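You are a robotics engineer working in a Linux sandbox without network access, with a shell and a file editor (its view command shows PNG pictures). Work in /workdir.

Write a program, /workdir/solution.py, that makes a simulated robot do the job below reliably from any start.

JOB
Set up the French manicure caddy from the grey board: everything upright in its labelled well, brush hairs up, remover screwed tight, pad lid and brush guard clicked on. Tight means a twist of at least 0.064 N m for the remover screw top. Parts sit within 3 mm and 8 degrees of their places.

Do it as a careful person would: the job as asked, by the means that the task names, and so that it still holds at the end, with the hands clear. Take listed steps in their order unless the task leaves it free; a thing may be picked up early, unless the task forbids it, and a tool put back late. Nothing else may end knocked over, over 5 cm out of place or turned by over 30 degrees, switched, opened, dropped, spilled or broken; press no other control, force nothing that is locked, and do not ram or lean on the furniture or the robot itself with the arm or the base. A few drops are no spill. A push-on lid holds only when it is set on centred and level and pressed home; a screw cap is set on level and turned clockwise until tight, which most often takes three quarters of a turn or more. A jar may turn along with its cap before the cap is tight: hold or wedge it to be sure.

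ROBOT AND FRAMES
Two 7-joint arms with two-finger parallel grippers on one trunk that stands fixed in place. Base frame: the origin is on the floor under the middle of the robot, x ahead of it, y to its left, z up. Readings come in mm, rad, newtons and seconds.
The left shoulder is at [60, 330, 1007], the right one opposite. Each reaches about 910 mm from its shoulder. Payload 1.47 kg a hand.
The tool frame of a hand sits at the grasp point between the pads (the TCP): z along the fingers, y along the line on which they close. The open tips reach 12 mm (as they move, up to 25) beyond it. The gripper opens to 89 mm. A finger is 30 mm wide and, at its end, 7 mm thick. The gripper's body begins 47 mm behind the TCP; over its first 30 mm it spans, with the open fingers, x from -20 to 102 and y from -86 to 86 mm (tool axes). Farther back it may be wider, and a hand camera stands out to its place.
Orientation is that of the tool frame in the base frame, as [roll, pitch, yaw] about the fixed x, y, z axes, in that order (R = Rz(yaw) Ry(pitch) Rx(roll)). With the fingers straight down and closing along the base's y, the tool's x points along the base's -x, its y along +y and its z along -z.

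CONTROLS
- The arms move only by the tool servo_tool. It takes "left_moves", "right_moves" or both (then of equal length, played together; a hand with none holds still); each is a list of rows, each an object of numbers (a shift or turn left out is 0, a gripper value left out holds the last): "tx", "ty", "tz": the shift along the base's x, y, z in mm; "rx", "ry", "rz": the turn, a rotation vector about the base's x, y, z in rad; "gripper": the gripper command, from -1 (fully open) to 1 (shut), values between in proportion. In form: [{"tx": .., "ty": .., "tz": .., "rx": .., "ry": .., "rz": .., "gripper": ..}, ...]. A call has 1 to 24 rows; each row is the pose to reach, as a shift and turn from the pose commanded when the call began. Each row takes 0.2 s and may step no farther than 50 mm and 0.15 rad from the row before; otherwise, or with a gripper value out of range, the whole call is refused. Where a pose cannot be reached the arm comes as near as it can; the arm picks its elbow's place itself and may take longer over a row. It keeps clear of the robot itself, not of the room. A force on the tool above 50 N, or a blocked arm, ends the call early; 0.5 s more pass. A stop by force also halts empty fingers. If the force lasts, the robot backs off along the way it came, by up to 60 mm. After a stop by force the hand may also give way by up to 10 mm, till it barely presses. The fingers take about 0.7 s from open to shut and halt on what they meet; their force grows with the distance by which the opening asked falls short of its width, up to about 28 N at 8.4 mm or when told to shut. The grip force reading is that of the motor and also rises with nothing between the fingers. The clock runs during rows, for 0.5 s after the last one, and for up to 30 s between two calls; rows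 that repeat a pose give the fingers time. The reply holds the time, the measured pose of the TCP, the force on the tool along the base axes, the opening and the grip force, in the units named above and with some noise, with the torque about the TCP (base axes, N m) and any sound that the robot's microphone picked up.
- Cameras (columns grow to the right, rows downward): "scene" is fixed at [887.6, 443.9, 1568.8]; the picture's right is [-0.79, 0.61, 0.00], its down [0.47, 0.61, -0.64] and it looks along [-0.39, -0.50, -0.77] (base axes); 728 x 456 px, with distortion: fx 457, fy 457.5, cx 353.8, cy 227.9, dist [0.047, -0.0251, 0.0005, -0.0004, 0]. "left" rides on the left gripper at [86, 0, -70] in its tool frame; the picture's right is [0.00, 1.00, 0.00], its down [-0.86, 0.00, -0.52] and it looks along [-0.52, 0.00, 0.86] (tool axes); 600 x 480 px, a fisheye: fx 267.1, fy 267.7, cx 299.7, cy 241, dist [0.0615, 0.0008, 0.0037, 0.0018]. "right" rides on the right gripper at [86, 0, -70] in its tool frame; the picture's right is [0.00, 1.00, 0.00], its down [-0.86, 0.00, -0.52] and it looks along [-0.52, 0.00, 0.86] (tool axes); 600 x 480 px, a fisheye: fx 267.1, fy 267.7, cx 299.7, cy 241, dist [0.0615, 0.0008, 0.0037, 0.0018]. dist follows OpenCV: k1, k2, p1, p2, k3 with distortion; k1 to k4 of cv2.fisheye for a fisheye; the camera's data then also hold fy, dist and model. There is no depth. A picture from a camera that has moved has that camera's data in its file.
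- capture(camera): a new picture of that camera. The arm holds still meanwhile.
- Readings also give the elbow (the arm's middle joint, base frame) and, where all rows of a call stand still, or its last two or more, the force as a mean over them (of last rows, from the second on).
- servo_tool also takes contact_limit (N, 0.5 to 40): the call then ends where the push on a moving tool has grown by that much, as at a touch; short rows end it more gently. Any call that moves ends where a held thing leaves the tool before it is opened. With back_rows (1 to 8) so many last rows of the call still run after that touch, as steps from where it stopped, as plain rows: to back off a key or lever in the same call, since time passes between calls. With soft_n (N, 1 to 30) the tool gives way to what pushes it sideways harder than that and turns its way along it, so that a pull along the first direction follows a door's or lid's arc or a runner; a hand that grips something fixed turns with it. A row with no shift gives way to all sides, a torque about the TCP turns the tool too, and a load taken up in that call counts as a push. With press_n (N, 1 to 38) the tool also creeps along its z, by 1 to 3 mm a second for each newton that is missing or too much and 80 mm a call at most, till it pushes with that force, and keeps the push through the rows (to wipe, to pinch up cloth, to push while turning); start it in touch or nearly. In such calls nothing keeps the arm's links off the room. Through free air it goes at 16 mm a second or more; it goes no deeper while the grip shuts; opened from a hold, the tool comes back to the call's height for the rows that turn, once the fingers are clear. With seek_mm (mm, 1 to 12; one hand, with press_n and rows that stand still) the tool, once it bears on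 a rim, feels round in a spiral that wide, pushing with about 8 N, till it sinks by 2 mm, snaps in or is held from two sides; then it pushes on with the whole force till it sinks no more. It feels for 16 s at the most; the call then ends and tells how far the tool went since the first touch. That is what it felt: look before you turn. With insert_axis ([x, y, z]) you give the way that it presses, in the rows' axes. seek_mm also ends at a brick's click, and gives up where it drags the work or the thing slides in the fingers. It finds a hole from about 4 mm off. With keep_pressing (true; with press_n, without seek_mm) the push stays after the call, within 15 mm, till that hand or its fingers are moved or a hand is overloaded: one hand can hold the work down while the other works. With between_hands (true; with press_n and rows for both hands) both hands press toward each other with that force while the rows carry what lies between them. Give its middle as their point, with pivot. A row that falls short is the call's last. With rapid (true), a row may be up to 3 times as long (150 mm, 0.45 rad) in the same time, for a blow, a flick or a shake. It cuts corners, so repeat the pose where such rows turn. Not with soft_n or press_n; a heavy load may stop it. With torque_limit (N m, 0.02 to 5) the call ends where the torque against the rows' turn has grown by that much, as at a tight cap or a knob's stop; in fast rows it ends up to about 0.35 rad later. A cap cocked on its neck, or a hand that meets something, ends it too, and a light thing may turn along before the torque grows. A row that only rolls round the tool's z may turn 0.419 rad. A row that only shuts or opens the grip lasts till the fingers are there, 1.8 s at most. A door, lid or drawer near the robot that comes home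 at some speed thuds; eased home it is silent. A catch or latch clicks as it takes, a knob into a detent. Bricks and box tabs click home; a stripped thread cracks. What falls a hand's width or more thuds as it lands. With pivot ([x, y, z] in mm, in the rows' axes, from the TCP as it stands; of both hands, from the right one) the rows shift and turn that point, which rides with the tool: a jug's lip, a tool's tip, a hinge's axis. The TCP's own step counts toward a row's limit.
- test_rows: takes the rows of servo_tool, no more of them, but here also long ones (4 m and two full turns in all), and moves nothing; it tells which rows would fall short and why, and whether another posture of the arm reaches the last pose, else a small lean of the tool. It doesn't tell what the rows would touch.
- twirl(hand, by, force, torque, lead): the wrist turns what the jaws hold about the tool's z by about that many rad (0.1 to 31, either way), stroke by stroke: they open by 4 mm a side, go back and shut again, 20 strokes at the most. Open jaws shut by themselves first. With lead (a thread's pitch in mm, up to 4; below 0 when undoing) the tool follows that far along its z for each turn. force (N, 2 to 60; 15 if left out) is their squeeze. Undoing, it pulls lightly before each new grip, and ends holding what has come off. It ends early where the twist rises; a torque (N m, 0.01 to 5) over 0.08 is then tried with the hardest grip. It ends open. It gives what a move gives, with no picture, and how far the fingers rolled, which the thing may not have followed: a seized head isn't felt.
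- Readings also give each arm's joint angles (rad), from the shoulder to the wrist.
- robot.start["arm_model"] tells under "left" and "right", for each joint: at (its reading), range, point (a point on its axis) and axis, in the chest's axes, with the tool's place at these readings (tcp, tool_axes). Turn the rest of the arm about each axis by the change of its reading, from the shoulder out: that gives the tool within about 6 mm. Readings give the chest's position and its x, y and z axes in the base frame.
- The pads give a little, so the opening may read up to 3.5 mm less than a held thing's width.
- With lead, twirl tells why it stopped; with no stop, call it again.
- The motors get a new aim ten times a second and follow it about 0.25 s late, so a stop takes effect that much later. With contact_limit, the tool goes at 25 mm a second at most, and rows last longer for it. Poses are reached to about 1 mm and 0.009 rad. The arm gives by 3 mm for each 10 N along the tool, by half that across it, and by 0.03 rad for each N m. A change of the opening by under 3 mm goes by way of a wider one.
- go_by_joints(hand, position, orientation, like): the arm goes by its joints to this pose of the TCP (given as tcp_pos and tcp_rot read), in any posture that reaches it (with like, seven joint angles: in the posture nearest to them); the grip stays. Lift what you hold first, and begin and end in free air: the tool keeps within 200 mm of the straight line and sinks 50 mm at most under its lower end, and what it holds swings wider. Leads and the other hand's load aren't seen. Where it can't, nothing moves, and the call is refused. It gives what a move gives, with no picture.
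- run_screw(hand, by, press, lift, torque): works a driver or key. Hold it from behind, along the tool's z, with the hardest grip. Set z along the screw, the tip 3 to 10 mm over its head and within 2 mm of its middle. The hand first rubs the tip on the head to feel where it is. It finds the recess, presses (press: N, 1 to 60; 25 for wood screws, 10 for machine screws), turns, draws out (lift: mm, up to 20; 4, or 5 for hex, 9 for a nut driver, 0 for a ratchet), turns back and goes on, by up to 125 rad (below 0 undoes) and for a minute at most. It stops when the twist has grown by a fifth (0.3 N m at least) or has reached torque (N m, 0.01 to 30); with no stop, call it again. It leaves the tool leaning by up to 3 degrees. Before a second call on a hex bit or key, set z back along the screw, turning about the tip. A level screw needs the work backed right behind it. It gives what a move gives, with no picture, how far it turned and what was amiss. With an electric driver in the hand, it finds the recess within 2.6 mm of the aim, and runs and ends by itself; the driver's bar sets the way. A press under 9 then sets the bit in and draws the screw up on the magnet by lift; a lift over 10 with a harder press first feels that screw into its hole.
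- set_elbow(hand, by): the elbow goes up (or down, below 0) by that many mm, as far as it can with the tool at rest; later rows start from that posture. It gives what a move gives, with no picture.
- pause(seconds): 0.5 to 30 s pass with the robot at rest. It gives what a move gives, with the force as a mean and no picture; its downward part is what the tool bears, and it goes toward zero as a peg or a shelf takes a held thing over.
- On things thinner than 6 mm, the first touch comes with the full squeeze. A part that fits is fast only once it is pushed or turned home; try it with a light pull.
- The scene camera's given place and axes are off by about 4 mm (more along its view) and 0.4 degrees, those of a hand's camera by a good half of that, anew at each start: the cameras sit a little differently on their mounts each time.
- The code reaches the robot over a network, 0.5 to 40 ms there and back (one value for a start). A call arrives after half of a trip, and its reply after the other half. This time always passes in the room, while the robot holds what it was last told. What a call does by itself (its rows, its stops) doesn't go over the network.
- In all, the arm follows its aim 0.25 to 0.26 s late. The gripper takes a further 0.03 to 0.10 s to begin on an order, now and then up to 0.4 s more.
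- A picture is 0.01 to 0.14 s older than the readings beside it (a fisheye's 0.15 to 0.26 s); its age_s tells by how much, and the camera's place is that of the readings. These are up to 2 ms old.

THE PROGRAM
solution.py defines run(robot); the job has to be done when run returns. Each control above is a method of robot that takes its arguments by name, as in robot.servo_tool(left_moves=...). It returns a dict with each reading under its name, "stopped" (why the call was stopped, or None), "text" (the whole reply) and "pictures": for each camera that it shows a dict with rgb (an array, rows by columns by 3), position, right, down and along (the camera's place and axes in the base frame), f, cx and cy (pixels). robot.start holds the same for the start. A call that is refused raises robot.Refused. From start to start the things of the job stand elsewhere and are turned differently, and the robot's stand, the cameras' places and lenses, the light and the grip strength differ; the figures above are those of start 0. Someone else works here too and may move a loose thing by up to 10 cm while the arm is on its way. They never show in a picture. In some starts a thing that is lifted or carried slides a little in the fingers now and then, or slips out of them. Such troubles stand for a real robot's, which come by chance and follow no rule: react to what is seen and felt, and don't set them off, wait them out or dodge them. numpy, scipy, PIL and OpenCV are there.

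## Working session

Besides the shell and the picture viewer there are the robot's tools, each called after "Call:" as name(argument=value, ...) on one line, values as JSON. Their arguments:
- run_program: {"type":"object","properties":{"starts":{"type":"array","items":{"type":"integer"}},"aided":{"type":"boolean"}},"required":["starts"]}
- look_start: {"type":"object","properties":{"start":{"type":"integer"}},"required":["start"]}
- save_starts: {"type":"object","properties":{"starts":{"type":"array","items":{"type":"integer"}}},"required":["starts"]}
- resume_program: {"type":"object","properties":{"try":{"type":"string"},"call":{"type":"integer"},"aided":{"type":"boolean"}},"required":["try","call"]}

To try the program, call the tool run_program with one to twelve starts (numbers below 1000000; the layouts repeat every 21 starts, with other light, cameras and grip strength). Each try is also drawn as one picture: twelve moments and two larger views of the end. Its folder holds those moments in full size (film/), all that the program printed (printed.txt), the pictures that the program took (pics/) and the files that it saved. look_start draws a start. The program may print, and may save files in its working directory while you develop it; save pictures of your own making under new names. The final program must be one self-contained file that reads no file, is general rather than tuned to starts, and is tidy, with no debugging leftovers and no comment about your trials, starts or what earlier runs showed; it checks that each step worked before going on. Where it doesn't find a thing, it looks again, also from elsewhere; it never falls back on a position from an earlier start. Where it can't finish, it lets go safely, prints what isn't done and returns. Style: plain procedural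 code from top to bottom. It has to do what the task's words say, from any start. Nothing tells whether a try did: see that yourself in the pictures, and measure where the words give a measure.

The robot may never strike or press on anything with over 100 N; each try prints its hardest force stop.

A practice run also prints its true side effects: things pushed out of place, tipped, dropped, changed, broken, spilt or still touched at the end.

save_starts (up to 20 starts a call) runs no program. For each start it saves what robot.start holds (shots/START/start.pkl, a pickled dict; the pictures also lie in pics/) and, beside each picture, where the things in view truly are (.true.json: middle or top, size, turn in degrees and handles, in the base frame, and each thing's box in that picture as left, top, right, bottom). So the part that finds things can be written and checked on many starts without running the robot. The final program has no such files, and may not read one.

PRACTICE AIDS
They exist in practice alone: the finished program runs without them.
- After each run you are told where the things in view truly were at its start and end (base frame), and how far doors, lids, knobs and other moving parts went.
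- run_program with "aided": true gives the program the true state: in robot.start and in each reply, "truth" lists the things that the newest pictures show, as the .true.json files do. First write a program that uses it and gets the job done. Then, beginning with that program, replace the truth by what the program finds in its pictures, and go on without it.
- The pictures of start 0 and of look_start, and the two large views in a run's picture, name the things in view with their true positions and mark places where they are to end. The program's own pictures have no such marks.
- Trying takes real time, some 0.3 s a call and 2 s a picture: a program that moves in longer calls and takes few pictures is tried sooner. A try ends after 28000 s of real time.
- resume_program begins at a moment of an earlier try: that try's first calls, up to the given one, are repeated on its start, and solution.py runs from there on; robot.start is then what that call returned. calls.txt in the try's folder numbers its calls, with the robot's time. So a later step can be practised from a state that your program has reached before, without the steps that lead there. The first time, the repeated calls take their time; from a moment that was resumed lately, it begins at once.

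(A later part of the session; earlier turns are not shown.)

```bash
cd /workdir; cat src/10_base.py src/20_view.py src/30_caddy.py
```

```text
"""Sets up the French manicure caddy with two arms and their hand cameras.

Lengths are in mm, angles in rad. Every part is a solid of revolution; its place is
(foot, axis): the middle of its underside and the direction from there to its top.
"""
from contextlib import contextmanager
from functools import cache
from itertools import product
from types import SimpleNamespace

import cv2
import numpy as np
from scipy import ndimage
from scipy.spatial import cKDTree
from scipy.spatial.transform import Rotation

UP = np.array([0.0, 0.0, 1.0])
HANDS = ("left", "right")
SIDE = {"left": 1, "right": -1}
OTHER = {"left": "right", "right": "left"}
SHOULDER = {"left": np.array([60.0, 330.0, 1007.0]), "right": np.array([60.0, -330.0, 1007.0])}
MAST = np.linspace([-105, 0, 740], [-105, 0, 1500], 20)
FINGERS_DOWN = np.diag([1.0, -1.0, -1.0])
CAMERA_AT = np.array([86.0, 0.0, -70.0])
CAMERA_AXES = np.array([[0, 1, 0], [-0.8562, 0, -0.5166], [-0.5166, 0, 0.8562]]).T
FULLY_OPEN = 89.0
MAP_LOW, MAP_HIGH, MAP_STEP = np.array([100.0, -800.0]), np.array([1100.0, 800.0]), 2.0
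MARGINS = (2, 4, 8, 12)

# The caddy's frame has its origin in the middle of the top face, x away from the robot.
CADDY_HALF = np.array([67.8, 134.6])
BOARD_MIDDLE, BOARD_HALF = np.array([-47.0, 0.0]), np.array([120.0, 320.0])
BOARD_Z, TABLE_Z = -30.0, -36.0
WORK_LOW, WORK_HIGH = np.array([-205.0, -520.0, -33.0]), np.array([110.0, 520.0, 60.0])

# Where the left camera looks from, the right one opposite: x, y and tilt.
FIRST_EYES = [(20, 150, 0.15), (20, 290, 0.15), (20, 430, 0.15),
              (-150, 400, 0.545), (-150, 260, 0.545), (-150, 120, 0.545)]
SECOND_EYES = [(90, 40, 0.3), (90, 210, 0.3), (90, 370, 0.3), (-40, 520, 0.4),
               (-70, 340, 0.4), (-70, 190, 0.4), (-200, 40, 0.545), (-50, 20, 0.545)]
CADDY_EYES = [(-120, 90, 0.545), (70, 170, 0.3)]

# The board's brush rests and peg: x, y, half sizes and top.
FIXTURES = [(-128, 251.5, 11, 4, -14), (-128, 166.5, 11, 4, -14), (-122, 0, 4, 4, -18)]

# Wells: x, y, depth, outer radius of the printed ring.
WELLS = {
    "base coat": (43.0, 99.0, 16.0, 18.6),
    "pink polish": (43.0, 33.0, 16.0, 18.6),
    "white polish": (43.0, -33.0, 16.0, 18.6),
    "top coat": (43.0, -99.0, 16.0, 18.6),
    "remover": (-26.0, 100.0, 16.0, 25.0),
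    "dip cup": (-26.0, 33.0, 8.5, 18.15),
    "brush": (-26.0, -25.0, 24.0, 7.5),
    "pad tub": (-24.0, -93.0, 16.0, 32.0),
}

# Closures: what they go on, their foot's height on it, and how far above that they first touch.
CLOSURES = {
    "screw top": ("remover", 84.0, 6.0),
    "pad lid": ("pad tub", 44.0, 1.5),
    "brush guard": ("brush", 117.0, 1.5),
}
TIGHT, THREAD_PITCH = 0.064, 3.0

# The parts are set up stage by stage, the far row of wells first.
STAGES = [("base coat", "pink polish", "white polish", "top coat"), ("remover", "dip cup", "pad tub"),
          ("brush",), ("screw top",), ("pad lid",), ("brush guard",)]

# A part is taken home, or stood or laid on a free spot: the extra cost, and how far above that it may be let go.
DETOURS = {"home": (0, 0), "stand": (3, 4), "lie": (8, 9)}

# Where each part is gripped: the height above its foot, and its width there. The first grip is
# the usual one, the others are for a part that has fallen over.
GRIPS = dict.fromkeys(STAGES[0], [(54, 17), (15, 26)]) | {
    "remover": [(62, 42), (36, 42)],
    "dip cup": [(24, 32), (2, 28)],
    "pad tub": [(42, 56), (10, 56)],
    "brush": [(75, 7), (40, 7), (132, 6), (12, 7)],
    "screw top": [(15, 26), (2, 26)],
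    "pad lid": [(24.5, 15), (2, 58)],
    "brush guard": [(35, 12), (11, 12)],
}


def polish_profile(fill, cap):
    return [(5, 0, fill), (5, 13.1, fill), (30, 13, fill), (35.7, 8.9, cap), (69, 7, cap), (69, 0, None)]


# Outlines from foot to top: height, radius, and the colour from there to the next corner.
PROFILES = {
    "remover": [(0, 0, "sky"), (0, 19.3, "sky"), (3.5, 21, "label"), (69, 21, "sky"), (77.5, 17.4, "sky"),
                (85, 8.8, "sky"), (97.7, 8.9, None), (97.7, 0, None)],
    "pad lid": [(0, 0, "mint"), (0, 28.9, "mint"), (11.5, 28.9, "mint"), (11.5, 7.5, "mint"),
                (23.5, 7.5, "mint"), (23.5, 0, None)],
    "pad tub": [(0, 0, "white"), (0, 26.5, "white"), (2.2, 28, "white"), (43, 28, "white"),
                (44.3, 27, "white"), (51.6, 26, "white"), (51.6, 0, None)],
    "pink polish": polish_profile("rose", "magenta"),
    "top coat": polish_profile("lilac", "black"),
    "base coat": polish_profile("cream", "ochre"),
    "white polish": polish_profile("white", "white"),
    "brush": [(0, 0, "lacquer"), (0, 3.2, "lacquer"), (111.5, 3.55, "mirror"), (113.5, 3.6, "mirror"),
              (115, 4.9, "mirror"), (117, 3.3, "mirror"), (141, 2.7, "black"), (148, 2, "black"), (153, 0, None)],
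    "screw top": [(0, 0, None), (0, 13, "teal"), (17.3, 12.9, "sheen"), (17.3, 0, None)],
    "dip cup": [(0.5, 0, "frost"), (0.5, 13.1, "frost"), (25.2, 16, "frost"), (25.2, 0, None)],
    "brush guard": [(0, 0, None), (0, 6, "mirror"), (46, 5.7, "gold"), (46, 0, None)],
}

# Colours: means and spreads of brightness, redness and blueness, the board being zero.
COLOURS = {
    "amber": ((-0.45, 0.55, -0.82), (0.22, 0.12, 0.07)),
    "aqua": ((0.05, -0.40, 0.01), (0.25, 0.08, 0.03)),
    "black": ((-1.35, 0.10, -0.12), (0.45, 0.15, 0.14)),
    "copper": ((-0.16, 0.44, -0.53), (0.20, 0.06, 0.08)),
    "cream": ((0.00, 0.16, -0.23), (0.38, 0.055, 0.075)),
    "frost": ((0.23, 0.03, -0.05), (0.16, 0.035, 0.035)),
    "gold": ((-0.30, 0.25, -0.56), (0.40, 0.08, 0.17)),
    "lilac": ((0.10, 0.06, 0.00), (0.38, 0.05, 0.04)),
    "magenta": ((0.00, 0.83, 0.20), (0.32, 0.20, 0.08)),
    "maroon": ((-1.27, 0.45, -0.20), (0.45, 0.15, 0.08)),
    "mint": ((0.25, -0.24, -0.12), (0.30, 0.07, 0.04)),
    "ochre": ((-0.10, 0.35, -0.57), (0.30, 0.065, 0.13)),
    "rose": ((0.03, 0.40, -0.04), (0.40, 0.10, 0.055)),
    "sky": ((0.12, -0.19, -0.02), (0.33, 0.06, 0.035)),
    "teal": ((-0.30, -0.70, 0.02), (0.45, 0.23, 0.06)),
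    "white": ((0.35, 0.05, -0.065), (0.33, 0.04, 0.04)),
}
MIXED = {"label": ("sky", "sky", "white", "teal"), "mirror": ("gold", "gold", "amber", "copper"),
         "lacquer": ("black", "black", "maroon"), "sheen": ("teal", "teal", "aqua")}
HUE_LOW, HUE_STEP, HUE_BINS = np.array([-2.0, -1.2, -1.0]), np.array([0.14, 0.03, 0.03]), (21, 84, 48)

# Parts with one open end: a radius on their end faces, and how uneven in shade the open one is within it.
HOLLOW = {"screw top": (11.0, 0.1), "brush guard": (4.2, 0.16)}

# The height of the point on each part's axis by whose colour it is first sought.
TELLTALE = {"remover": (60, "sky"), "pad lid": (8, "mint"), "pad tub": (35, "white"),
            "pink polish": (52, "magenta"), "top coat": (22, "lilac"), "base coat": (22, "cream"),
            "white polish": (26, "white"), "brush": (128, "gold"), "screw top": (9, "teal"),
            "dip cup": (13, "frost"), "brush guard": (25, "mirror")}

# What is known about the robot and the room; run() sets it up.
S = SimpleNamespace()


class Trouble(Exception):
    """A step did not work."""


@contextmanager
def reported():
    """Prints what goes wrong in a block, and lets the program go on after it."""
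    try:
        yield
    except Exception as error:
        print(f"{type(error).__name__}: {error}")


# ---------------------------------------------------------------- geometry

def unit(v):
    return v / np.maximum(np.linalg.norm(v, axis=-1, keepdims=True), 1e-9)


def turn(vector):
    return Rotation.from_rotvec(vector).as_matrix()


def wrap(angle):
    return (angle + np.pi) % (2 * np.pi) - np.pi


def heading(angle):
    return np.stack([np.cos(angle), np.sin(angle), np.zeros_like(angle)], -1)


def grid(*ranges):
    return np.stack(np.meshgrid(*ranges, indexing="ij"), -1)


def from_caddy(points, caddy=None):
    caddy = S.caddy if caddy is None else caddy
    return np.asarray(points, float) @ turn(caddy[3] * UP).T + caddy[:3]


def to_caddy(points):
    return (points - S.caddy[:3]) @ turn(S.caddy[3] * UP)


def finger_reach(width):
    """How far the fingertips stand beyond the TCP at this opening."""
    return np.sqrt(55.0 ** 2 - (35.46 - (FULLY_OPEN - width) / 2) ** 2) - 30.0


def gripper_boxes(width):
    """The gripper as boxes (x, y and z ranges) in the tool frame; the camera comes last."""
    tip, half = finger_reach(width), width / 2
    boxes = []
    for x, inner, outer, back, front in [(15, half, half + 7.5, tip - 9, tip),
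                                         (15, half, half + 14, tip - 40, tip - 9),
                                         (15, half + 4, half + 30, tip - 60, tip - 40),
                                         (18, 15, max(half + 43, 64), -80, tip - 60)]:
        boxes += [(-x, x, inner, outer, back, front), (-x, x, -outer, -inner, back, front)]
    return boxes + [(-22, 22, -52, 52, -110, -49), (-36, 36, -55, 55, -160, -105),
                    (-62, -20, -18, 18, -120, -76), (-46, 46, -46, 46, -290, -150),
                    (20, 102, -14, 14, -120, -72), (68, 102, -20, 20, -95, -47)]


def box_points(box, spacing):
    """Points on the faces of a box."""
    ranges = [np.linspace(a, b, int(np.ceil((b - a) / spacing)) + 1) for a, b in np.reshape(box, (3, 2))]
    points = grid(*ranges)
    on_face = np.ones(points.shape[:3], bool)
    on_face[1:-1, 1:-1, 1:-1] = False
    return points[on_face]


# ---------------------------------------------------------------- pictures

def mount_camera(view, error):
    """Sets the camera's place from the tool's pose and the error of its mount."""
    position, rotation = view.tool
    view.eye = position + rotation @ (CAMERA_AT + error[:3])
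    view.axes = rotation @ turn(error[3:] / 1000) @ CAMERA_AXES


def project(view, points):
    """Fisheye projection of points in the base frame to pixels."""
    local = (points - view.eye) @ view.axes
    radius = np.hypot(local[..., 0], local[..., 1]) + 1e-9
    angle = np.arctan2(radius, local[..., 2])
    square, k = angle * angle, view.dist
    scale = angle * (1 + square * (k[0] + square * (k[1] + square * (k[2] + square * k[3])))) / radius
    return local[..., :2] * scale[..., None] * view.focal + view.centre


def sample(image, pixels):
    """Interpolated values of an image at pixels of any shape; zero outside of it."""
    flat = pixels.reshape(-1, 2).astype(np.float32)
    padded = np.resize(flat, (len(flat) // 1024 + 1, 1024, 2)) if len(flat) else np.zeros((1, 1024, 2), np.float32)
    values = np.float32(cv2.remap(image, padded, None, cv2.INTER_LINEAR))
    return values.reshape((-1,) + image.shape[2:])[:len(flat)].reshape(pixels.shape[:-1] + image.shape[2:])


def make_view(picture, hand, tools, widths):
    """A picture with its camera and a mask of the pixels that no gripper hides."""
    view = SimpleNamespace(hand=hand, tool=tools[hand], image=np.ascontiguousarray(picture["rgb"], np.uint8),
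                           focal=np.array([picture["f"], picture["fy"]]), dist=picture["dist"],
                           centre=np.array([picture["cx"], picture["cy"]]))
    mount_camera(view, S.mount[hand])
    rows, columns = np.indices(view.image.shape[:2])
    free = (np.hypot(columns - view.centre[0], rows - view.centre[1]) < 1.2 * view.focal[0]).astype(np.uint8)
    free[:3], free[-3:], free[:, :3], free[:, -3:] = 0, 0, 0, 0
    for side in HANDS:
        position, rotation = tools[side]
        for box in gripper_boxes(widths[side])[:9 if side == hand else None]:
            points = position + box_points(box, 25) @ rotation.T
            points = points[unit(points - view.eye) @ view.axes[:, 2] > 0]
            if len(points) > 2:
                cv2.fillConvexPoly(free, cv2.convexHull(np.int32(project(view, points))), 0)
    view.free = cv2.erode(free, np.ones((5, 5), np.uint8))
    return view


def shows(view, points):
    """Which points are in a view's picture, and not behind a gripper."""
    return sample(view.free, project(view, points)) > 0


def find_edges(view, points, tangents, outward, reach, known=None):
    """Looks across a modelled outline for edges, within reach pixels of it.

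    With known, only edges count where the picture turns away from that colour on the way
    outward. Returns the edges' pixels, the outline's normals and the edges' contrast.
    """
    pixels = project(view, points)
    along = unit(project(view, points + 0.2 * tangents) - pixels)
    normal = along[:, ::-1] * [1, -1]
    normal *= np.sign(((project(view, points + 0.2 * outward) - pixels) * normal).sum(1) + 1e-12)[:, None]
    steps = np.arange(-reach - 1, reach + 1.01, 0.5)
    crossing = pixels[:, None] + normal[:, None] * steps[:, None]
    colours = sum(sample(view.image, crossing + shift * along[:, None]) for shift in (-1, 0, 1)) / 3
    if known is None:
        slope = np.linalg.norm(colours[:, 2:] - colours[:, :-2], axis=2)
    else:
        apart = np.linalg.norm(colours - known, axis=2)
        slope = apart[:, 2:] - apart[:, :-2]
    slope = slope / (np.linalg.norm(colours[:, 1:-1], axis=2).mean(1, keepdims=True) + 60)
    before, here, after = slope[:, :-2], slope[:, 1:-1], slope[:, 2:]
    steps = steps[2:-2]
    merit = np.where((here >= before) & (here > after) & (here > 0), here, 0)
    best = np.argmax(np.sqrt(merit) * np.exp(-0.7 * (steps / reach) ** 2), axis=1)
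    index = np.arange(len(points)), best
    bend = np.maximum(2 * here[index] - before[index] - after[index], 1e-6)
    offset = steps[best] + np.clip(0.25 * (after[index] - before[index]) / bend, -0.25, 0.25)
    found = pixels + normal * offset[:, None]
    return found, normal, merit[index] * sample(view.free, found)


def fit_edges(start, spread, observe, reaches):
    """Fits parameters so that an outline lies on the pictures' edges.

    observe(x, reach) gives a function from parameters to pixels, and what find_edges gives.
    spread tells how far each parameter is expected to lie from start. Returns the
    parameters and the share of the outline that lies on an edge.
    """
    x, support = np.array(start, float), 0.0
    stiffness = 1 / np.square(spread)
    nudges = np.diag(np.minimum(spread, 1) * 1e-3)
    for reach in reaches:
        predict, found, normal, contrast = observe(x, reach)
        if len(found) < 8:
            return x, 0.0
        pixels = predict(x)
        miss = ((pixels - found) * normal).sum(1)
        slopes = np.stack([((predict(x + n) - pixels) * normal).sum(1) / n.sum() for n in nudges], 1)
        trust = np.clip(contrast / 0.04, 0, 1) ** 2
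        step = np.zeros_like(x)
        for scale in (0.6, 0.35, 0.2, 0.2):
            weight = trust / (1 + ((miss + slopes @ step) / (scale * reach)) ** 2) ** 2
            weighted = slopes.T * weight
            step = -np.linalg.solve(weighted @ slopes + np.diag(stiffness), weighted @ miss + stiffness * (x - start))
        x = x + step
        support = np.mean(trust * np.exp(-((miss + slopes @ step) / 0.9) ** 2))
    return x, support


# ---------------------------------------------------------------- the caddy

def caddy_outline():
    """Points, tangents and the way out of the pink, for the top's rim and the printed rings."""
    rows = []
    for x, y, _, radius in WELLS.values():
        angles = np.linspace(0, 2 * np.pi, int(radius * 1.2) + 6, endpoint=False)
        rows += [(np.array([x, y, 0]) + radius * way, np.cross(UP, way), -way) for way in heading(angles)]
    for way in heading(np.arange(4) * np.pi / 2):
        along = np.cross(UP, way)
        depth, half = abs(way[:2] @ CADDY_HALF), abs(along[:2] @ CADDY_HALF)
        rows += [(depth * way + at * along, along, way) for at in np.arange(4 - half, half - 3, 8)]
    return [np.array(column) for column in zip(*rows)]


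def caddy_picture(places):
    """How the caddy on its board looks from above, at points in its frame."""
    picture = np.full(places.shape[:2] + (3,), (135, 88, 25), np.float32)
    picture[(np.abs(places - BOARD_MIDDLE) < BOARD_HALF).all(-1)] = (95, 98, 100)
    picture[(np.abs(places) < CADDY_HALF).all(-1)] = (200, 160, 150)
    for x, y, _, radius in WELLS.values():
        picture[np.linalg.norm(places - (x, y), axis=-1) < radius - 1] = (125, 92, 85)
    return picture


def spot_caddy(view):
    """The rough place and turn of the caddy in a picture, and how well it matches (up to 1)."""
    best = (None, 0.0)
    span = np.arange(-152, 153, 4.0)
    xs, ys = np.arange(150, 1050, 4.0), np.arange(-550, 550, 4.0)
    for height in np.arange(736, 870, 20):
        pixels = project(view, grid(xs, ys, [height])[:, :, 0])
        above = np.log(sample(view.image, pixels) + 20)
        for yaw in np.arange(-0.8, 0.81, 0.08):
            places = grid(span[14:-14], span) @ turn(yaw * UP)[:2, :2]
            match = cv2.matchTemplate(above, np.log(caddy_picture(places) + 20), cv2.TM_CCOEFF_NORMED)
            i, j = np.unravel_index(match.argmax(), match.shape)
            if match[i, j] > best[1]:
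                best = (np.array([xs[i] - span[14], ys[j] - span[0], height, yaw]), match[i, j])
    return best


def caddy_edges(view, caddy, reach):
    """The points of the caddy's outline that this view shows, and the edges found near them."""
    points, tangents, outward = caddy_outline()
    world, rotation = from_caddy(points, caddy), turn(caddy[3] * UP)
    seen = shows(view, world) & (unit(view.eye - world)[:, 2] > 0.3)
    seen &= ~hidden(view.eye, world, S.places)
    if reach > 4:
        seen &= (np.abs(points[:, :2]) > CADDY_HALF - 1).any(1)
    if not seen.any():
        return points[seen], np.zeros((0, 2)), np.zeros((0, 2)), np.zeros(0)
    tangents, outward = tangents[seen] @ rotation.T, outward[seen] @ rotation.T
    pink = np.median(sample(view.image, project(view, world[seen] - 4 * outward)), axis=0)
    return (points[seen],) + find_edges(view, world[seen], tangents, outward, reach, pink)


def fit_caddy(views, spread, reaches, mount_spread=None):
    """Refines the caddy's place and, with mount_spread, the cameras' mounts. Returns the support."""
    def mounted(x):
        if mount_spread is not None:
            for view in views:
                mount_camera(view, x[4:].reshape(2, 6)[HANDS.index(view.hand)])

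    def observe(x, reach):
        mounted(x)
        points, found, normal, contrast = zip(*[caddy_edges(view, x[:4], reach) for view in views])

        def predict(y):
            mounted(y)
            return np.concatenate([project(view, from_caddy(p, y[:4])) for view, p in zip(views, points)])
        return predict, np.concatenate(found), np.concatenate(normal), np.concatenate(contrast)

    start = S.caddy
    if mount_spread is not None:
        start = np.concatenate([start] + [S.mount[hand] for hand in HANDS])
        spread = np.concatenate([spread, mount_spread, mount_spread])
    x, support = fit_edges(start, spread, observe, reaches)
    if support > 0.3:
        S.caddy = x[:4]
        if mount_spread is not None:
            S.mount = dict(zip(HANDS, x[4:].reshape(2, 6)))
    mounted(np.concatenate([S.caddy] + [S.mount[hand] for hand in HANDS]))
    return support
```

```bash
cd /workdir; cat src/40_parts.py src/50_find.py
```

```text
# ---------------------------------------------------------------- the parts

def corners(name):
    return np.array([corner[:2] for corner in PROFILES[name]], float)


def length(name):
    return PROFILES[name][-1][0]


def middle_of(name):
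    foot, axis = S.places[name]
    return foot + axis * length(name) / 2


def others_than(name):
    return {other: place for other, place in S.places.items() if other != name}


def across(axis):
    """Two directions square to an axis (or to each of many) and to each other."""
    first = unit(np.cross(axis, np.where(np.abs(axis[..., 2:]) < 0.7, UP, [1.0, 0.0, 0.0])))
    return first, np.cross(axis, first)


def inside(name, place, points, margin):
    """Which points lie in a part that is grown by margin."""
    heights, radii = corners(name)[1:-1].T
    offset = points - place[0]
    height = offset @ place[1]
    radius = np.sqrt(np.maximum((offset * offset).sum(-1) - height * height, 0))
    return ((height > heights[0] - margin) & (height < length(name) + margin)
            & (radius < np.interp(height, heights, radii) + margin))


def hidden(eye, points, places, margin=2.0):
    """Which points the parts at these places hide from an eye."""
    result = np.zeros(len(points), bool)
    rays = unit(eye - points)
    for name, (foot, axis) in places.items():
        size = np.hypot(length(name) / 2, corners(name)[:, 1].max()) + 2
        middle = foot + axis * length(name) / 2 - points
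        nearest = (middle * rays).sum(1)
        close = (middle * middle).sum(1) - nearest ** 2 < size ** 2
        steps = np.maximum(nearest[close, None] + np.arange(-size, size, 2), 1.0)
        on_rays = points[close, None] + steps[..., None] * rays[close, None]
        result[close] |= inside(name, (foot, axis), on_rays, margin).any(1)
    return result


def part_outline(name, place, eye):
    """The edges of a part that an eye sees: points, tangents and outward directions."""
    foot, axis = place
    shape, colours = corners(name), [corner[2] for corner in PROFILES[name]]
    eye_height = (eye - foot) @ axis
    eye_radius = np.linalg.norm(eye - foot - eye_height * axis) + 1e-6
    front = unit(eye - foot - eye_height * axis + 1e-6 * across(axis)[0])
    side = np.cross(axis, front)
    runs = np.diff(shape, axis=0)
    normals = unit(runs[:, ::-1] * [-1, 1])
    rows = []

    def facing(k, angles):
        return (normals[k, 0] * (eye_height - shape[k, 0])
                + normals[k, 1] * (eye_radius * np.cos(angles) - shape[k, 1])) > 0

    for k, (height, radius) in enumerate(shape[:-1]):
        if runs[k, 0] > 2.5:
            cosine = (radius - normals[k, 0] / normals[k, 1] * (eye_height - height)) / eye_radius
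            for angle in np.arccos(cosine) * np.array([1, -1]) if abs(cosine) < 0.97 else ():
                way = np.cos(angle) * front + np.sin(angle) * side
                edge = runs[k, 0] * axis + runs[k, 1] * way
                count = int(np.linalg.norm(edge) * np.linalg.norm(np.cross(unit(edge), unit(eye - foot))) / 3) + 1
                rows += [(foot + height * axis + radius * way + edge * (i + 0.5) / count, unit(edge), way)
                         for i in range(count)]
        if k > 0:
            angles = np.linspace(0, 2 * np.pi, int(radius * 1.6) + 4, endpoint=False)
            below, above = facing(k - 1, angles), facing(k, angles)
            convex = runs[k - 1, 1] * runs[k, 0] > runs[k - 1, 0] * runs[k, 1]
            sharp = normals[k - 1] @ normals[k] < 0.4 or len(set(colours[k - 1:k + 1]) - {None, "label"}) == 2
            for angle in angles[((below != above) & convex) | (below & above & sharp)]:
                way = np.cos(angle) * front + np.sin(angle) * side
                rows.append((foot + height * axis + radius * way, np.cross(axis, way), way))
    points, tangents, outward = (np.array(column) for column in zip(*rows))
    seen = ~hidden(eye, points, {name: place}, -0.4)
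    return points[seen], tangents[seen], outward[seen]


def fit_part(name, place, views, shift=5.0, tilt=0.2, reaches=(4, 3, 2, 2), pinch=(0, 0, 0)):
    """Refines a part's place on the edges in the views. Returns the place and its support.

    shift (one number, or three along the base's axes) and tilt tell how far it may be off.
    Along pinch, the direction in which fingers hold it, it has only a tenth of that play.
    """
    others = others_than(name)
    middle = place[0] + place[1] * length(name) / 2
    free = np.eye(3) - 0.9 * np.outer(pinch, pinch)
    sways = np.cross(place[1], np.array(across(place[1])) @ free)

    def motion(x):
        return middle + x[:3] @ free, turn(x[3:] @ sways)

    def placed(x):
        centre, rotation = motion(x)
        return centre + rotation @ (place[0] - middle), rotation @ place[1]

    def observe(x, reach):
        centre, rotation = motion(x)
        seen, edges = [], []
        for view in views:
            points, tangents, outward = part_outline(name, placed(x), view.eye)
            keep = shows(view, points) & ~hidden(view.eye, points, others) & ~behind_caddy(view.eye, points, 3.0)
            if keep.any():
                seen.append((view, (points[keep] - centre) @ rotation))
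                edges.append(find_edges(view, points[keep], tangents[keep], outward[keep], reach))

        def predict(y):
            centre, rotation = motion(y)
            return np.concatenate([project(view, centre + points @ rotation.T) for view, points in seen])
        return [predict] + ([np.concatenate(column) for column in zip(*edges)] or [[], [], []])

    x, support = fit_edges(np.zeros(5), np.r_[np.ones(3) * shift, tilt, tilt] / 3, observe, reaches)
    return placed(x), support


def behind_caddy(eye, points, ring_margin=0.0):
    """Which points the caddy hides from an eye, or are seen within ring_margin of a well's ring."""
    low, eye, wells = to_caddy(points), to_caddy(eye), np.array(list(WELLS.values()))
    on_top = (low + (eye - low) * (-low[..., 2:] / np.maximum(eye[2] - low[..., 2:], 1)))[..., :2]
    covered = (low[..., 2] < 0.5) & (np.abs(on_top) < CADDY_HALF + 1).all(-1)
    if ring_margin:
        off_ring = np.linalg.norm(on_top[..., None, :] - wells[:, :2], axis=-1) - wells[:, 3] + 1.5
        covered |= (np.abs(off_ring) < ring_margin).any(-1)
    return covered


# ---------------------------------------------------------------- finding parts

def balance_colours(views):
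    """Sets each camera's gain so that the board reads as a neutral grey of 100."""
    board = from_caddy(grid(np.arange(-160, 70, 10), np.r_[-310:-150:10, 160:310:10], [BOARD_Z]).reshape(-1, 3))
    for hand in HANDS:
        colours = [sample(view.image, project(view, board[shows(view, board)])) for view in views if view.hand == hand]
        S.gain[hand] = np.float32(100 / np.median(np.concatenate(colours), axis=0))


def sort_colours(view):
    """Sorts a view's pixels into colour bins, and notes how much each bin speaks for each colour.

    A colour counts for more the rarer it is in its setting: the table, the floor or the caddy.
    """
    red, green, blue = np.moveaxis(view.image * S.gain[view.hand], 2, 0)
    level = (red + green + blue) / 3 + 15
    hues = np.stack([np.log(level / 115), (red - green) / level, (blue - green) / level])
    flat = (grid(*map(np.arange, level.shape))[..., ::-1] - view.centre) / view.focal
    spread = np.linalg.norm(flat, axis=-1, keepdims=True)
    angle = spread / (1 + view.dist[0] * spread ** 2)
    rays = np.concatenate([unit(flat) * np.sin(angle), np.cos(angle)], -1) @ view.axes.T
    low, high = (to_caddy(view.eye + rays * (view.eye[2] - S.caddy[2] - z) / np.maximum(-rays[..., 2:], 0.01))
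                 for z in (TABLE_Z, 0))
    off_table = (low[..., 0] < WORK_LOW[0] + 15) | (np.abs(low[..., 1]) > WORK_HIGH[1] + 80)
    setting = np.where((np.abs(high[..., :2]) < CADDY_HALF).all(-1), 2, off_table)
    cells = np.int32((hues - HUE_LOW[:, None, None]) / HUE_STEP[:, None, None])
    bins = np.ravel_multi_index((setting, *cells), (3,) + HUE_BINS, mode="clip")
    counts = np.bincount(bins[view.free > 0], minlength=3 * np.prod(HUE_BINS)).reshape((3,) + HUE_BINS)
    usual = ndimage.gaussian_filter(counts / (counts.sum((1, 2, 3), keepdims=True) + 2000), (0, 0.7, 0.7, 0.7)).ravel()
    present, bins = np.unique(bins, return_inverse=True)
    view.bins = np.uint16((bins.reshape(level.shape) + 1) * (view.free > 0))
    view.odds = {None: np.zeros(len(present) + 1, np.float32)}
    for colour in list(COLOURS) + list(MIXED):
        ratio = colour_share(colour)[present % np.prod(HUE_BINS)] / (usual[present] + 2e-6)
        view.odds[colour] = np.float32(np.r_[0, np.minimum(np.log(0.15 + ratio), 2.5)])


@cache
def colour_share(colour):
    """How the pixels of a colour are shared among the bins."""
    if colour in MIXED:
        return np.mean([colour_share(plain) for plain in MIXED[colour]], axis=0)
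    mean, spread = COLOURS[colour]
    hues = HUE_LOW + (grid(*map(np.arange, HUE_BINS)) + 0.5) * HUE_STEP
    share = (1 + (((hues - mean) / spread) ** 2).sum(-1) / 8) ** -5.5
    return (share / share.sum()).ravel()


def bins_at(view, bins, points):
    pixels = np.int32(project(view, points) + 0.5)
    return bins[np.clip(pixels[..., 1], 0, bins.shape[0] - 1), np.clip(pixels[..., 0], 0, bins.shape[1] - 1)]


def unclaimed_bins(view, name):
    """A view's colour bins, blanked where the other known parts are."""
    if not hasattr(view, "bins"):
        sort_colours(view)
    taken = np.zeros(view.bins.shape, np.uint8)
    for other, (foot, axis) in S.places.items():
        if other != name and unit(foot - view.eye) @ view.axes[:, 2] > 0.1:
            ways = heading(np.arange(16) * np.pi / 8)[:, :2] @ np.array(across(axis))
            rings = [project(view, foot + height * axis + (radius + 1.5) * ways) for height, radius in corners(other)]
            for pair in zip(rings, rings[1:]):
                cv2.fillConvexPoly(taken, cv2.convexHull(np.int32(np.concatenate(pair) + 0.5)), 1)
    return view.bins * (1 - taken)


@cache
def surface_points(name, count=120):
    """Evenly spread points on a part: their coordinates, normals and colours, in its own frame."""
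    shape = corners(name)
    runs = np.diff(shape, axis=0)
    steps = (np.arange(50) + 0.5) / 50
    fine = (shape[:-1, None] + runs[:, None] * steps[:, None]).reshape(-1, 2)
    area = np.cumsum(fine[:, 1] * np.repeat(np.linalg.norm(runs, axis=1), 50))
    index = np.searchsorted(area, (np.arange(count) + 0.5) / count * area[-1])
    ways, normals = heading(np.arange(count) * 2.39996), unit(runs[:, ::-1] * [-1, 1])[index // 50]
    return (ways * fine[index, 1:] + UP * fine[index, :1], ways * normals[:, 1:] + UP * normals[:, :1],
            [PROFILES[name][k][2] for k in index // 50])


def colour_match(name, middles, axes, views, bins, count=120):
    """How well the views' colours agree with a part at each of many places."""
    points, normals, colours = surface_points(name, count)
    frames = np.stack([*across(axes), axes], 1)
    points, normals = middles[:, None] + (points - UP * length(name) / 2) @ frames, normals @ frames
    total = np.zeros(len(middles))
    for view, view_bins in zip(views, bins):
        facing = np.maximum(np.einsum("hpk,hk->hp", normals, unit(view.eye - middles)), 0)
        found = bins_at(view, view_bins, points) * ~behind_caddy(view.eye, points)
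        for colour in set(colours):
            chosen = np.array([c == colour for c in colours])
            total += (view.odds[colour][found[:, chosen]] * facing[:, chosen]).sum(1)
    return total * 4 / count / len(views)


def views_of(point, views, most=6):
    """The nearest views that show a point."""
    showing = [view for view in views if shows(view, point[None])[0]]
    return sorted(showing, key=lambda view: np.linalg.norm(view.eye - point))[:most]


def ground(points):
    """The height of the table, the board or the caddy under points."""
    flat = to_caddy(points)[..., :2]
    height = np.where((np.abs(flat - BOARD_MIDDLE) < BOARD_HALF).all(-1), BOARD_Z, TABLE_Z)
    on_caddy = (np.abs(flat) < CADDY_HALF).all(-1)
    if on_caddy.any():
        height[on_caddy] = 0
        for x, y, depth, radius in WELLS.values():
            height[np.hypot(flat[..., 0] - x, flat[..., 1] - y) < radius + 1] = -depth
    return height + S.caddy[2]


def air_under(name, feet, axes):
    """How far a part would sink from each of many places; negative if it is in the ground."""
    shape = np.vstack([corners(name), (0, corners(name)[1, 1])])
    ways = heading(np.arange(8) * np.pi / 4)
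    rings = (shape[:, None, :1] * UP + shape[:, None, 1:] * ways).reshape(-1, 3)
    points = feet[:, None] + rings @ np.stack([*across(axes), axes], 1)
    return (points[..., 2] - ground(points)).min(1)


def match_part(name, middles, axes, views, bins, shift, tilt):
    """Starting from the best of many guesses, the resting place where a part's colours match best."""
    random = np.random.default_rng(0)
    for count in (40, 40, 60, 60, 120, 120, 120):
        air = air_under(name, middles - axes * length(name) / 2, axes)
        middles = middles - UP * (air - np.clip(air, 0, 14 if name == "brush" else 1))[:, None]
        order = np.argsort(-colour_match(name, middles, axes, views, bins, count))
        parents = order[np.arange(70) % min(5, len(order))]
        noise = random.normal(size=(2, 70, 3)) * (np.arange(70) >= 5)[:, None]
        middles, axes = middles[parents] + shift * noise[0], unit(axes[parents] + tilt * noise[1])
        shift, tilt = 0.7 * shift, 0.75 * tilt
    return middles[0] - axes[0] * length(name) / 2, axes[0]


def unsupported(name, place):
    """By how much a part at a place hangs in the air or sinks into the ground."""
    if name in CLOSURES and CLOSURES[name][0] in S.places:
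        if np.linalg.norm(place[0] - goal_of(name)[0]) < overlap(name) + 4:
            return 0.0
    air = air_under(name, place[0][None], place[1][None])[0]
    return max(-air - 2, air - (14 if name == "brush" else 2), 0)


def judge(name, place, views, bins):
    """Fits a part on the edges. Returns its place and how sure that is, from 0 to 1."""
    (foot, axis), support = fit_part(name, place, views)
    match = colour_match(name, (foot + axis * length(name) / 2)[None], axis[None], views, bins)[0]
    amiss = unsupported(name, (foot, axis))
    return (foot, axis), support * np.clip(match, 0.01, 1) ** 0.5 * (0.96 + 0.04 * axis[2]) / (1 + amiss / 20)


def examine(name, guesses, views):
    """Fits a part near each of some places.

    Returns the best place and its merit, which is about 1 for a part that is there.
    """
    bins, fits = [unclaimed_bins(view, name) for view in views], []
    for guess in guesses:
        (foot, axis), support = fit_part(name, guess, views, np.array([4, 4, 6]), 0.12)
        match = colour_match(name, (foot + axis * length(name) / 2)[None], axis[None], views, bins)[0]
        merit = support + 0.4 * np.clip(match, -1, 0.5) - 0.003 * np.linalg.norm(guess[0] - guesses[0][0])
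        fits.append(((foot, axis), merit))
    return max(fits, key=lambda fit: fit[1])


def lifted(place, heights):
    return [(place[0] + height * UP, place[1]) for height in heights]


def stances(name):
    """The ways in which a part may stand at its place: the brush may lean, the others may not be fully down."""
    foot, axis = goal_of(name)
    if name != "brush":
        return lifted((foot, axis), (0, 5, 10, 15))
    return [(foot, axis)] + [(foot - 0.6 * way, unit(axis + 0.05 * way)) for way in heading(np.arange(8) * np.pi / 4)]


def reverse(name, place):
    return place[0] + length(name) * place[1], -place[1]


def looks_reversed(name, place, views):
    """Whether the views show a hollow part's open end where a place has its closed one."""
    if name not in HOLLOW:
        return False
    (foot, axis), (radius, unevenness) = place, HOLLOW[name]
    steps = np.arange(40) + 0.5
    disc = radius * np.sqrt(steps / 40)[:, None] * heading(2.4 * steps)[:, :2] @ np.array(across(axis))
    evidence = 0.0
    for view in views:
        facing = unit(view.eye - foot) @ axis
        face = foot + disc + (facing > 0) * length(name) * axis
        covered = ~shows(view, face) | hidden(view.eye, face, others_than(name)) | behind_caddy(view.eye, face)
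        if abs(facing) > 0.35 and not covered.any():
            shades = np.log(sample(view.image, project(view, face)).sum(1) + 30)
            evidence += facing * min(shades.std() / unevenness - 1, 1)
    return evidence > 0.5 * axis[2]


def is_near(place, goal, within=4.5):
    return np.linalg.norm(place[0] - goal[0]) < within and place[1] @ goal[1] > np.cos(0.11)


def seen_home(name, views):
    """Whether the views show a part down in its place."""
    place, merit = examine(name, stances(name), views)
    return merit > 0.58 and is_near(place, goal_of(name), 3.5)


def identify(name, point, views, bins):
    """Tries a part standing, leaning, lying and upside down, with its telltale at a point.

    Returns the best place and how sure it is. A part that may have fallen is also tried end for end.
    """
    height = TELLTALE[name][0]
    shift = 2 + np.interp(height, *corners(name)[1:-1].T) / 4
    tilt = min(0.3, 2 * shift / length(name))
    around = heading(np.arange(72) * np.pi / 36)
    leaning, steep = unit(UP + 0.35 * around[::6]), unit(UP + np.vstack([around[::6], 2 * around[3::6]]))
    best = (None, 0.0)
    for ways, sway in ((UP[None], 0), (leaning, tilt), (np.vstack([around, steep, -steep]), tilt), (-leaning, tilt)):
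        axes = np.tile(ways, (3, 1))
        middles = point + axes * (length(name) / 2 - height + np.repeat([-9, 0, 9], len(ways))[:, None])
        place = match_part(name, middles, axes, views, bins, shift, sway)
        best = max(best, judge(name, place, views, bins), key=lambda result: result[1])
    if best[0] is not None and (S.tries[name] or best[0][1][2] < 0.9):
        reversed_fit = judge(name, reverse(name, best[0]), views, bins)
        if looks_reversed(name, best[0], views) if name in HOLLOW else reversed_fit[1] > best[1]:
            return reversed_fit
    return best


def among_others(points):
    """Which points lie behind the board, where other things are kept."""
    return to_caddy(points)[..., 0] > BOARD_MIDDLE[0] + BOARD_HALF[0]


def search(names, views, low, high):
    """Seeks parts in a box of the caddy's frame, and notes the places of those it finds."""
    cells = from_caddy(grid(*[np.arange(a, b, 3.5) for a, b in zip(low, high)])).astype(np.float32)
    pixels = []
    for view in views:
        pixel = np.int32(project(view, cells) + 0.5)
        index = np.ravel_multi_index((pixel[..., 1], pixel[..., 0]), view.free.shape, mode="clip")
        pixels.append(np.int32(index * (np.linalg.norm(cells - view.eye, axis=-1) < 420)))
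    for name in names:
        S.places.pop(name, None)
    for name in names:
        height, colour = TELLTALE[name]
        radius = np.interp(height, *corners(name)[1:-1].T)
        bins = {id(view): unclaimed_bins(view, name) for view in views}
        odds = [view.odds[colour][bins[id(view)].ravel()][index] for view, index in zip(views, pixels)]
        votes = ndimage.gaussian_filter(sum(odds) / (sum(o != 0 for o in odds) + 1.5), min(radius, 14) / 8)
        best = (None, 0.0)
        if S.tries[name] and (name in WELLS or CLOSURES[name][0] in S.places):
            near = views_of(goal_of(name)[0], views)
            best = (goal_of(name), 1.0) if near and seen_home(name, near) else best
        for _ in range(8):
            peak = cells[np.unravel_index(votes.argmax(), votes.shape)].astype(float)
            if votes.max() < 0.1 or best[1] > 0.55:
                break
            votes[np.linalg.norm(cells - peak, axis=-1) < radius + 14] = 0
            votes[among_others(cells)] *= 0.6
            near = views_of(peak, views)
            if len(near) > 1:
                best = max(best, identify(name, peak, near, [bins[id(view)] for view in near]), key=lambda r: r[1])
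        S.sure[name] = best[1]
        if best[1] > 0.5 or (best[1] > 0.3 and not among_others(best[0][0])):
            S.places[name] = best[0]
```

```bash
cd /workdir; cat src/80_look.py; cat runs/024_start113/printed.txt
```

```text
# ---------------------------------------------------------------- looking

def camera_pose(hand, eye, roll, tilt):
    """The pose that puts a hand's camera at an eye, with the fingers tilted toward the camera's side.

    Near the body the tilt is lessened, and far away the eye is drawn in.
    """
    for _ in range(40):
        pose = np.r_[0, 0, 0, roll, tilt * heading(roll)[:2]]
        pose[:3] = eye - rotation_of(pose) @ CAMERA_AT
        if effort(hand, pose[None])[0] < 1.2:
            break
        if wrist_of(hand, pose[:3], rotation_of(pose))[0] < 170:
            tilt -= 0.05
        else:
            eye = eye - 8 * unit((eye - SHOULDER[hand]) * [1, 1, 0])
    return pose


def find_caddy():
    """Finds the caddy from high above. Returns the views that show it."""
    for x, y in ((470, 200), (400, 120), (560, 280)):
        views = []
        for hand in HANDS:
            move(hand, camera_pose(hand, np.array([x, y * SIDE[hand], 1150]), 0.0, 0.55), 45)
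            views.append(look(hand))
        caddy, match = max(map(spot_caddy, views), key=lambda result: result[1])
        if match > 0.5:
            S.caddy = caddy
            if fit_caddy(views, np.array([10, 10, 20, 0.1]), (8, 8, 6, 3)) > 0.3:
                return views
            S.caddy = None
    raise Trouble("the caddy was not found")


def views_from(hand, eyes):
    """Views from eyes (a point in the caddy's frame, a roll and a tilt), as far as the arm gets there."""
    views, top = [], table_top(height_map())
    for eye, roll, tilt in eyes:
        pose = camera_pose(hand, from_caddy(eye), roll, tilt)
        if not np.isfinite(strain(hand, [pose], top)):
            park(hand)
        if np.isfinite(strain(hand, [pose], top)):
            travel(hand, pose, FULLY_OPEN)
            views.append(look(hand))
    return views


def caddy_views(hand):
    """Views of the caddy with the hand turned in many ways, from which its camera is calibrated."""
    away = bearing(S.caddy - np.r_[SHOULDER[hand], 0])
    around = [(190 * UP + 86 * heading(roll), roll, 0.0) for roll in away + np.array([-1.5, 0, 1.5]) * SIDE[hand]]
    return views_from(hand, around + [((-70, 0, 234), away / 2, 0.545), ((-150, 0, 214), away, 0.95)])


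def side_views(hand, eyes):
    views = views_from(hand, [((x, y * SIDE[hand], 224), 0.0, tilt) for x, y, tilt in eyes])
    park(hand)
    return views


def survey():
    """Finds the caddy, calibrates the cameras on it and finds the parts."""
    views, sides = find_caddy(), []
    park("left")
    for hand in HANDS[::-1]:
        views += caddy_views(hand)
        park(hand)
        sides += side_views(hand, FIRST_EYES)
    views += sides
    if fit_caddy(views, np.array([5, 5, 5, 0.05]), (8, 6, 3, 2, 2), np.array([0.5, 0.5, 0.5, 1, 1, 1])) < 0.5:
        raise Trouble("the caddy could not be measured")
    for view in views:
        mount_camera(view, S.mount[view.hand])
    balance_colours(views[2:])
    search(list(PROFILES), sides, WORK_LOW, WORK_HIGH)


def seek(names, near):
    """Looks for lost parts, first on the side where they were last seen, then everywhere and from elsewhere."""
    x, y, _ = to_caddy(near)
    hands, views = HANDS[::1 if y > 0 else -1], []
    wider = WORK_LOW - [0, 90, 0], WORK_HIGH + [max(20, x), 90, 40]
    for (eyes, box), hand in product(((FIRST_EYES, (WORK_LOW, WORK_HIGH)), (SECOND_EYES, wider)), hands):
        names = [name for name in names if name not in S.places or S.sure[name] < 0.5]
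        if names:
            views += side_views(hand, eyes)
            search(names, views, *box)


def inspect_caddy():
    """Looks the caddy over, and forgets the parts that it does not show in their places."""
    views = [view for hand in HANDS for view in side_views(hand, CADDY_EYES)]
    closed = [CLOSURES[name][0] for name in CLOSURES if is_home(name)]
    for name in [name for name in PROFILES if is_home(name) and name not in closed]:
        if not seen_home(name, views):
            print(f"the {name} is no longer in its place")
            forget(name)


def visible(name, view):
    """The share of a part's outline that a view shows."""
    points = part_outline(name, S.places[name], view.eye)[0]
    return np.mean(shows(view, points) & ~hidden(view.eye, points, others_than(name)))


def is_missing(name, views, least, lenience):
    """Whether the views fail to show a part with the least merit asked for.

    Less is asked, by lenience, for each time that it was missed in this spot and then found here after all.
    """
    foot = S.places[name][0]
    mistakes = sum(np.linalg.norm(foot - spot) < 5 for spot in S.missed[name])
    missing = examine(name, [S.places[name]], views)[1] < least - lenience * mistakes
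    if missing:
        S.missed[name].append(foot)
    return missing


def check_neighbours(view):
    """Forgets the loose parts that a view should show and does not."""
    gone = [name for name in S.places
            if not is_home(name) and np.linalg.norm(middle_of(name) - view.eye) < 260 and visible(name, view) > 0.5
            and is_missing(name, [view], 0.38, 0.4)]
    for name in gone:
        forget(name)
    if gone:
        raise Trouble(f"not where it was: {', '.join(gone)}")


def refit(name, views):
    """Refines a part's place. One that stands on level ground is taken as upright."""
    if name == "brush" and is_home(name):
        S.places[name] = examine(name, [S.places[name]] + stances(name), views)[0]
    place = fit_part(name, S.places[name], views)[0]
    under = ground(place[0] + corners(name)[1, 1] * heading(np.arange(8) * np.pi / 4))
    if place[1][2] > 0.996 and np.ptp(under) < 1 and abs(under[0] - place[0][2]) < 3 and name != "brush":
        place = fit_part(name, (np.r_[place[0][:2], under[0]], UP), views, np.array([4, 4, 0.1]), 0.001, (3, 2))[0]
    S.places[name] = place


def watch(hand, target, holder):
    """Brings a hand to where its camera sees a point across the other hand's camera.

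    Returns whether such a place was found.
    """
    ways = heading(np.arange(24) * np.pi / 12)
    sights = unit(ways[:, None] + np.array([0.5, 0.9])[:, None] * UP).reshape(-1, 3)
    others = others_than(S.load.name)
    position, rotation = tool(holder)
    body = cKDTree(position + gripper_points(round(opening(holder))) @ rotation.T)
    rim = target + (corners(S.load.name)[1, 1] + 1) * ways[::3] + 3 * UP
    wanted = 0.85 if S.load.name == "screw top" else 0.4
    poses, costs = [], []
    for sight, distance in product(sights, (190, 240)):
        eye = target + distance * sight
        behind_holder = body.query(np.linspace(target + 30 * sight, eye, 20))[0].min() < 8
        covered = hidden(eye, rim, others, 0.5).mean() + behind_holder
        tried = np.array([np.r_[0, 0, 0, roll, -lean * unit(sight[:2])]
                          for roll in np.arange(12) * np.pi / 6 for lean in (0.1, 0.4, 0.7, 1.0)])
        rotations = rotation_of(tried)
        tried = arm_poses(hand, eye - rotations @ CAMERA_AT, rotations)
        off_centre = np.arccos(np.clip(rotations @ [-0.26, 0, 0.965] @ -sight, -1, 1))
        squint = abs(unit(sight[:2]) @ unit(np.cross(rotation[:, 1], UP))[:2])
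        poses.append(tried)
        costs.append(effort(hand, tried) + (off_centre / 0.55) ** 4 + 4 * covered + 4 * (squint - wanted) ** 2
                     + distance / 150 + sight[2])
    poses, costs = np.vstack(poses), np.concatenate(costs)
    heights, points = height_map()[..., -1:], gripper_points(20)
    top = table_top(heights)
    for pose in poses[np.argsort(costs)[:min(300, (costs < 9).sum())]]:
        apart = body.query(pose[:3] + points[::5] @ rotation_of(pose).T, distance_upper_bound=45)[0].min() > 40
        route = [raised(pose, 50), pose]
        if (apart and depth_in(heights, pose[None], points)[0, 0] < -15
                and strain(hand, route, top) < 1.5 and reachable(hand, route)):
            travel(hand, pose, 20)
            move(hand, pose)
            return True
    return False


def joint_views(hands):
    """A view from each of these hands, brought into line with the others by the caddy in it."""
    views = [capture(hand) for hand in hands]
    fit_caddy(views, np.array([1, 1, 0.5, 0.003]), (3, 2))
    caddy = S.caddy
    for view in views:
        fit_caddy([view], np.array([0.5, 0.5, 0.3, 0.0001]), (2,))
        view.eye, S.caddy = view.eye - (S.caddy - caddy)[:3], caddy
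    return views
base coat: left hand, to its place
pink polish: left hand, to its place
white polish: left hand, to its place
top coat: left hand, to its place
dip cup: right hand, to its place
Trouble: the fingers did not hold the dip cup
dip cup: right hand, to its place
pad tub: right hand, to its place
Trouble: the pad tub is not where it was put
brush: left hand, to its place
brush guard: left hand, to its place
the white polish is no longer in its place
Not done: remover, pad lid, pad tub, white polish, screw top
```

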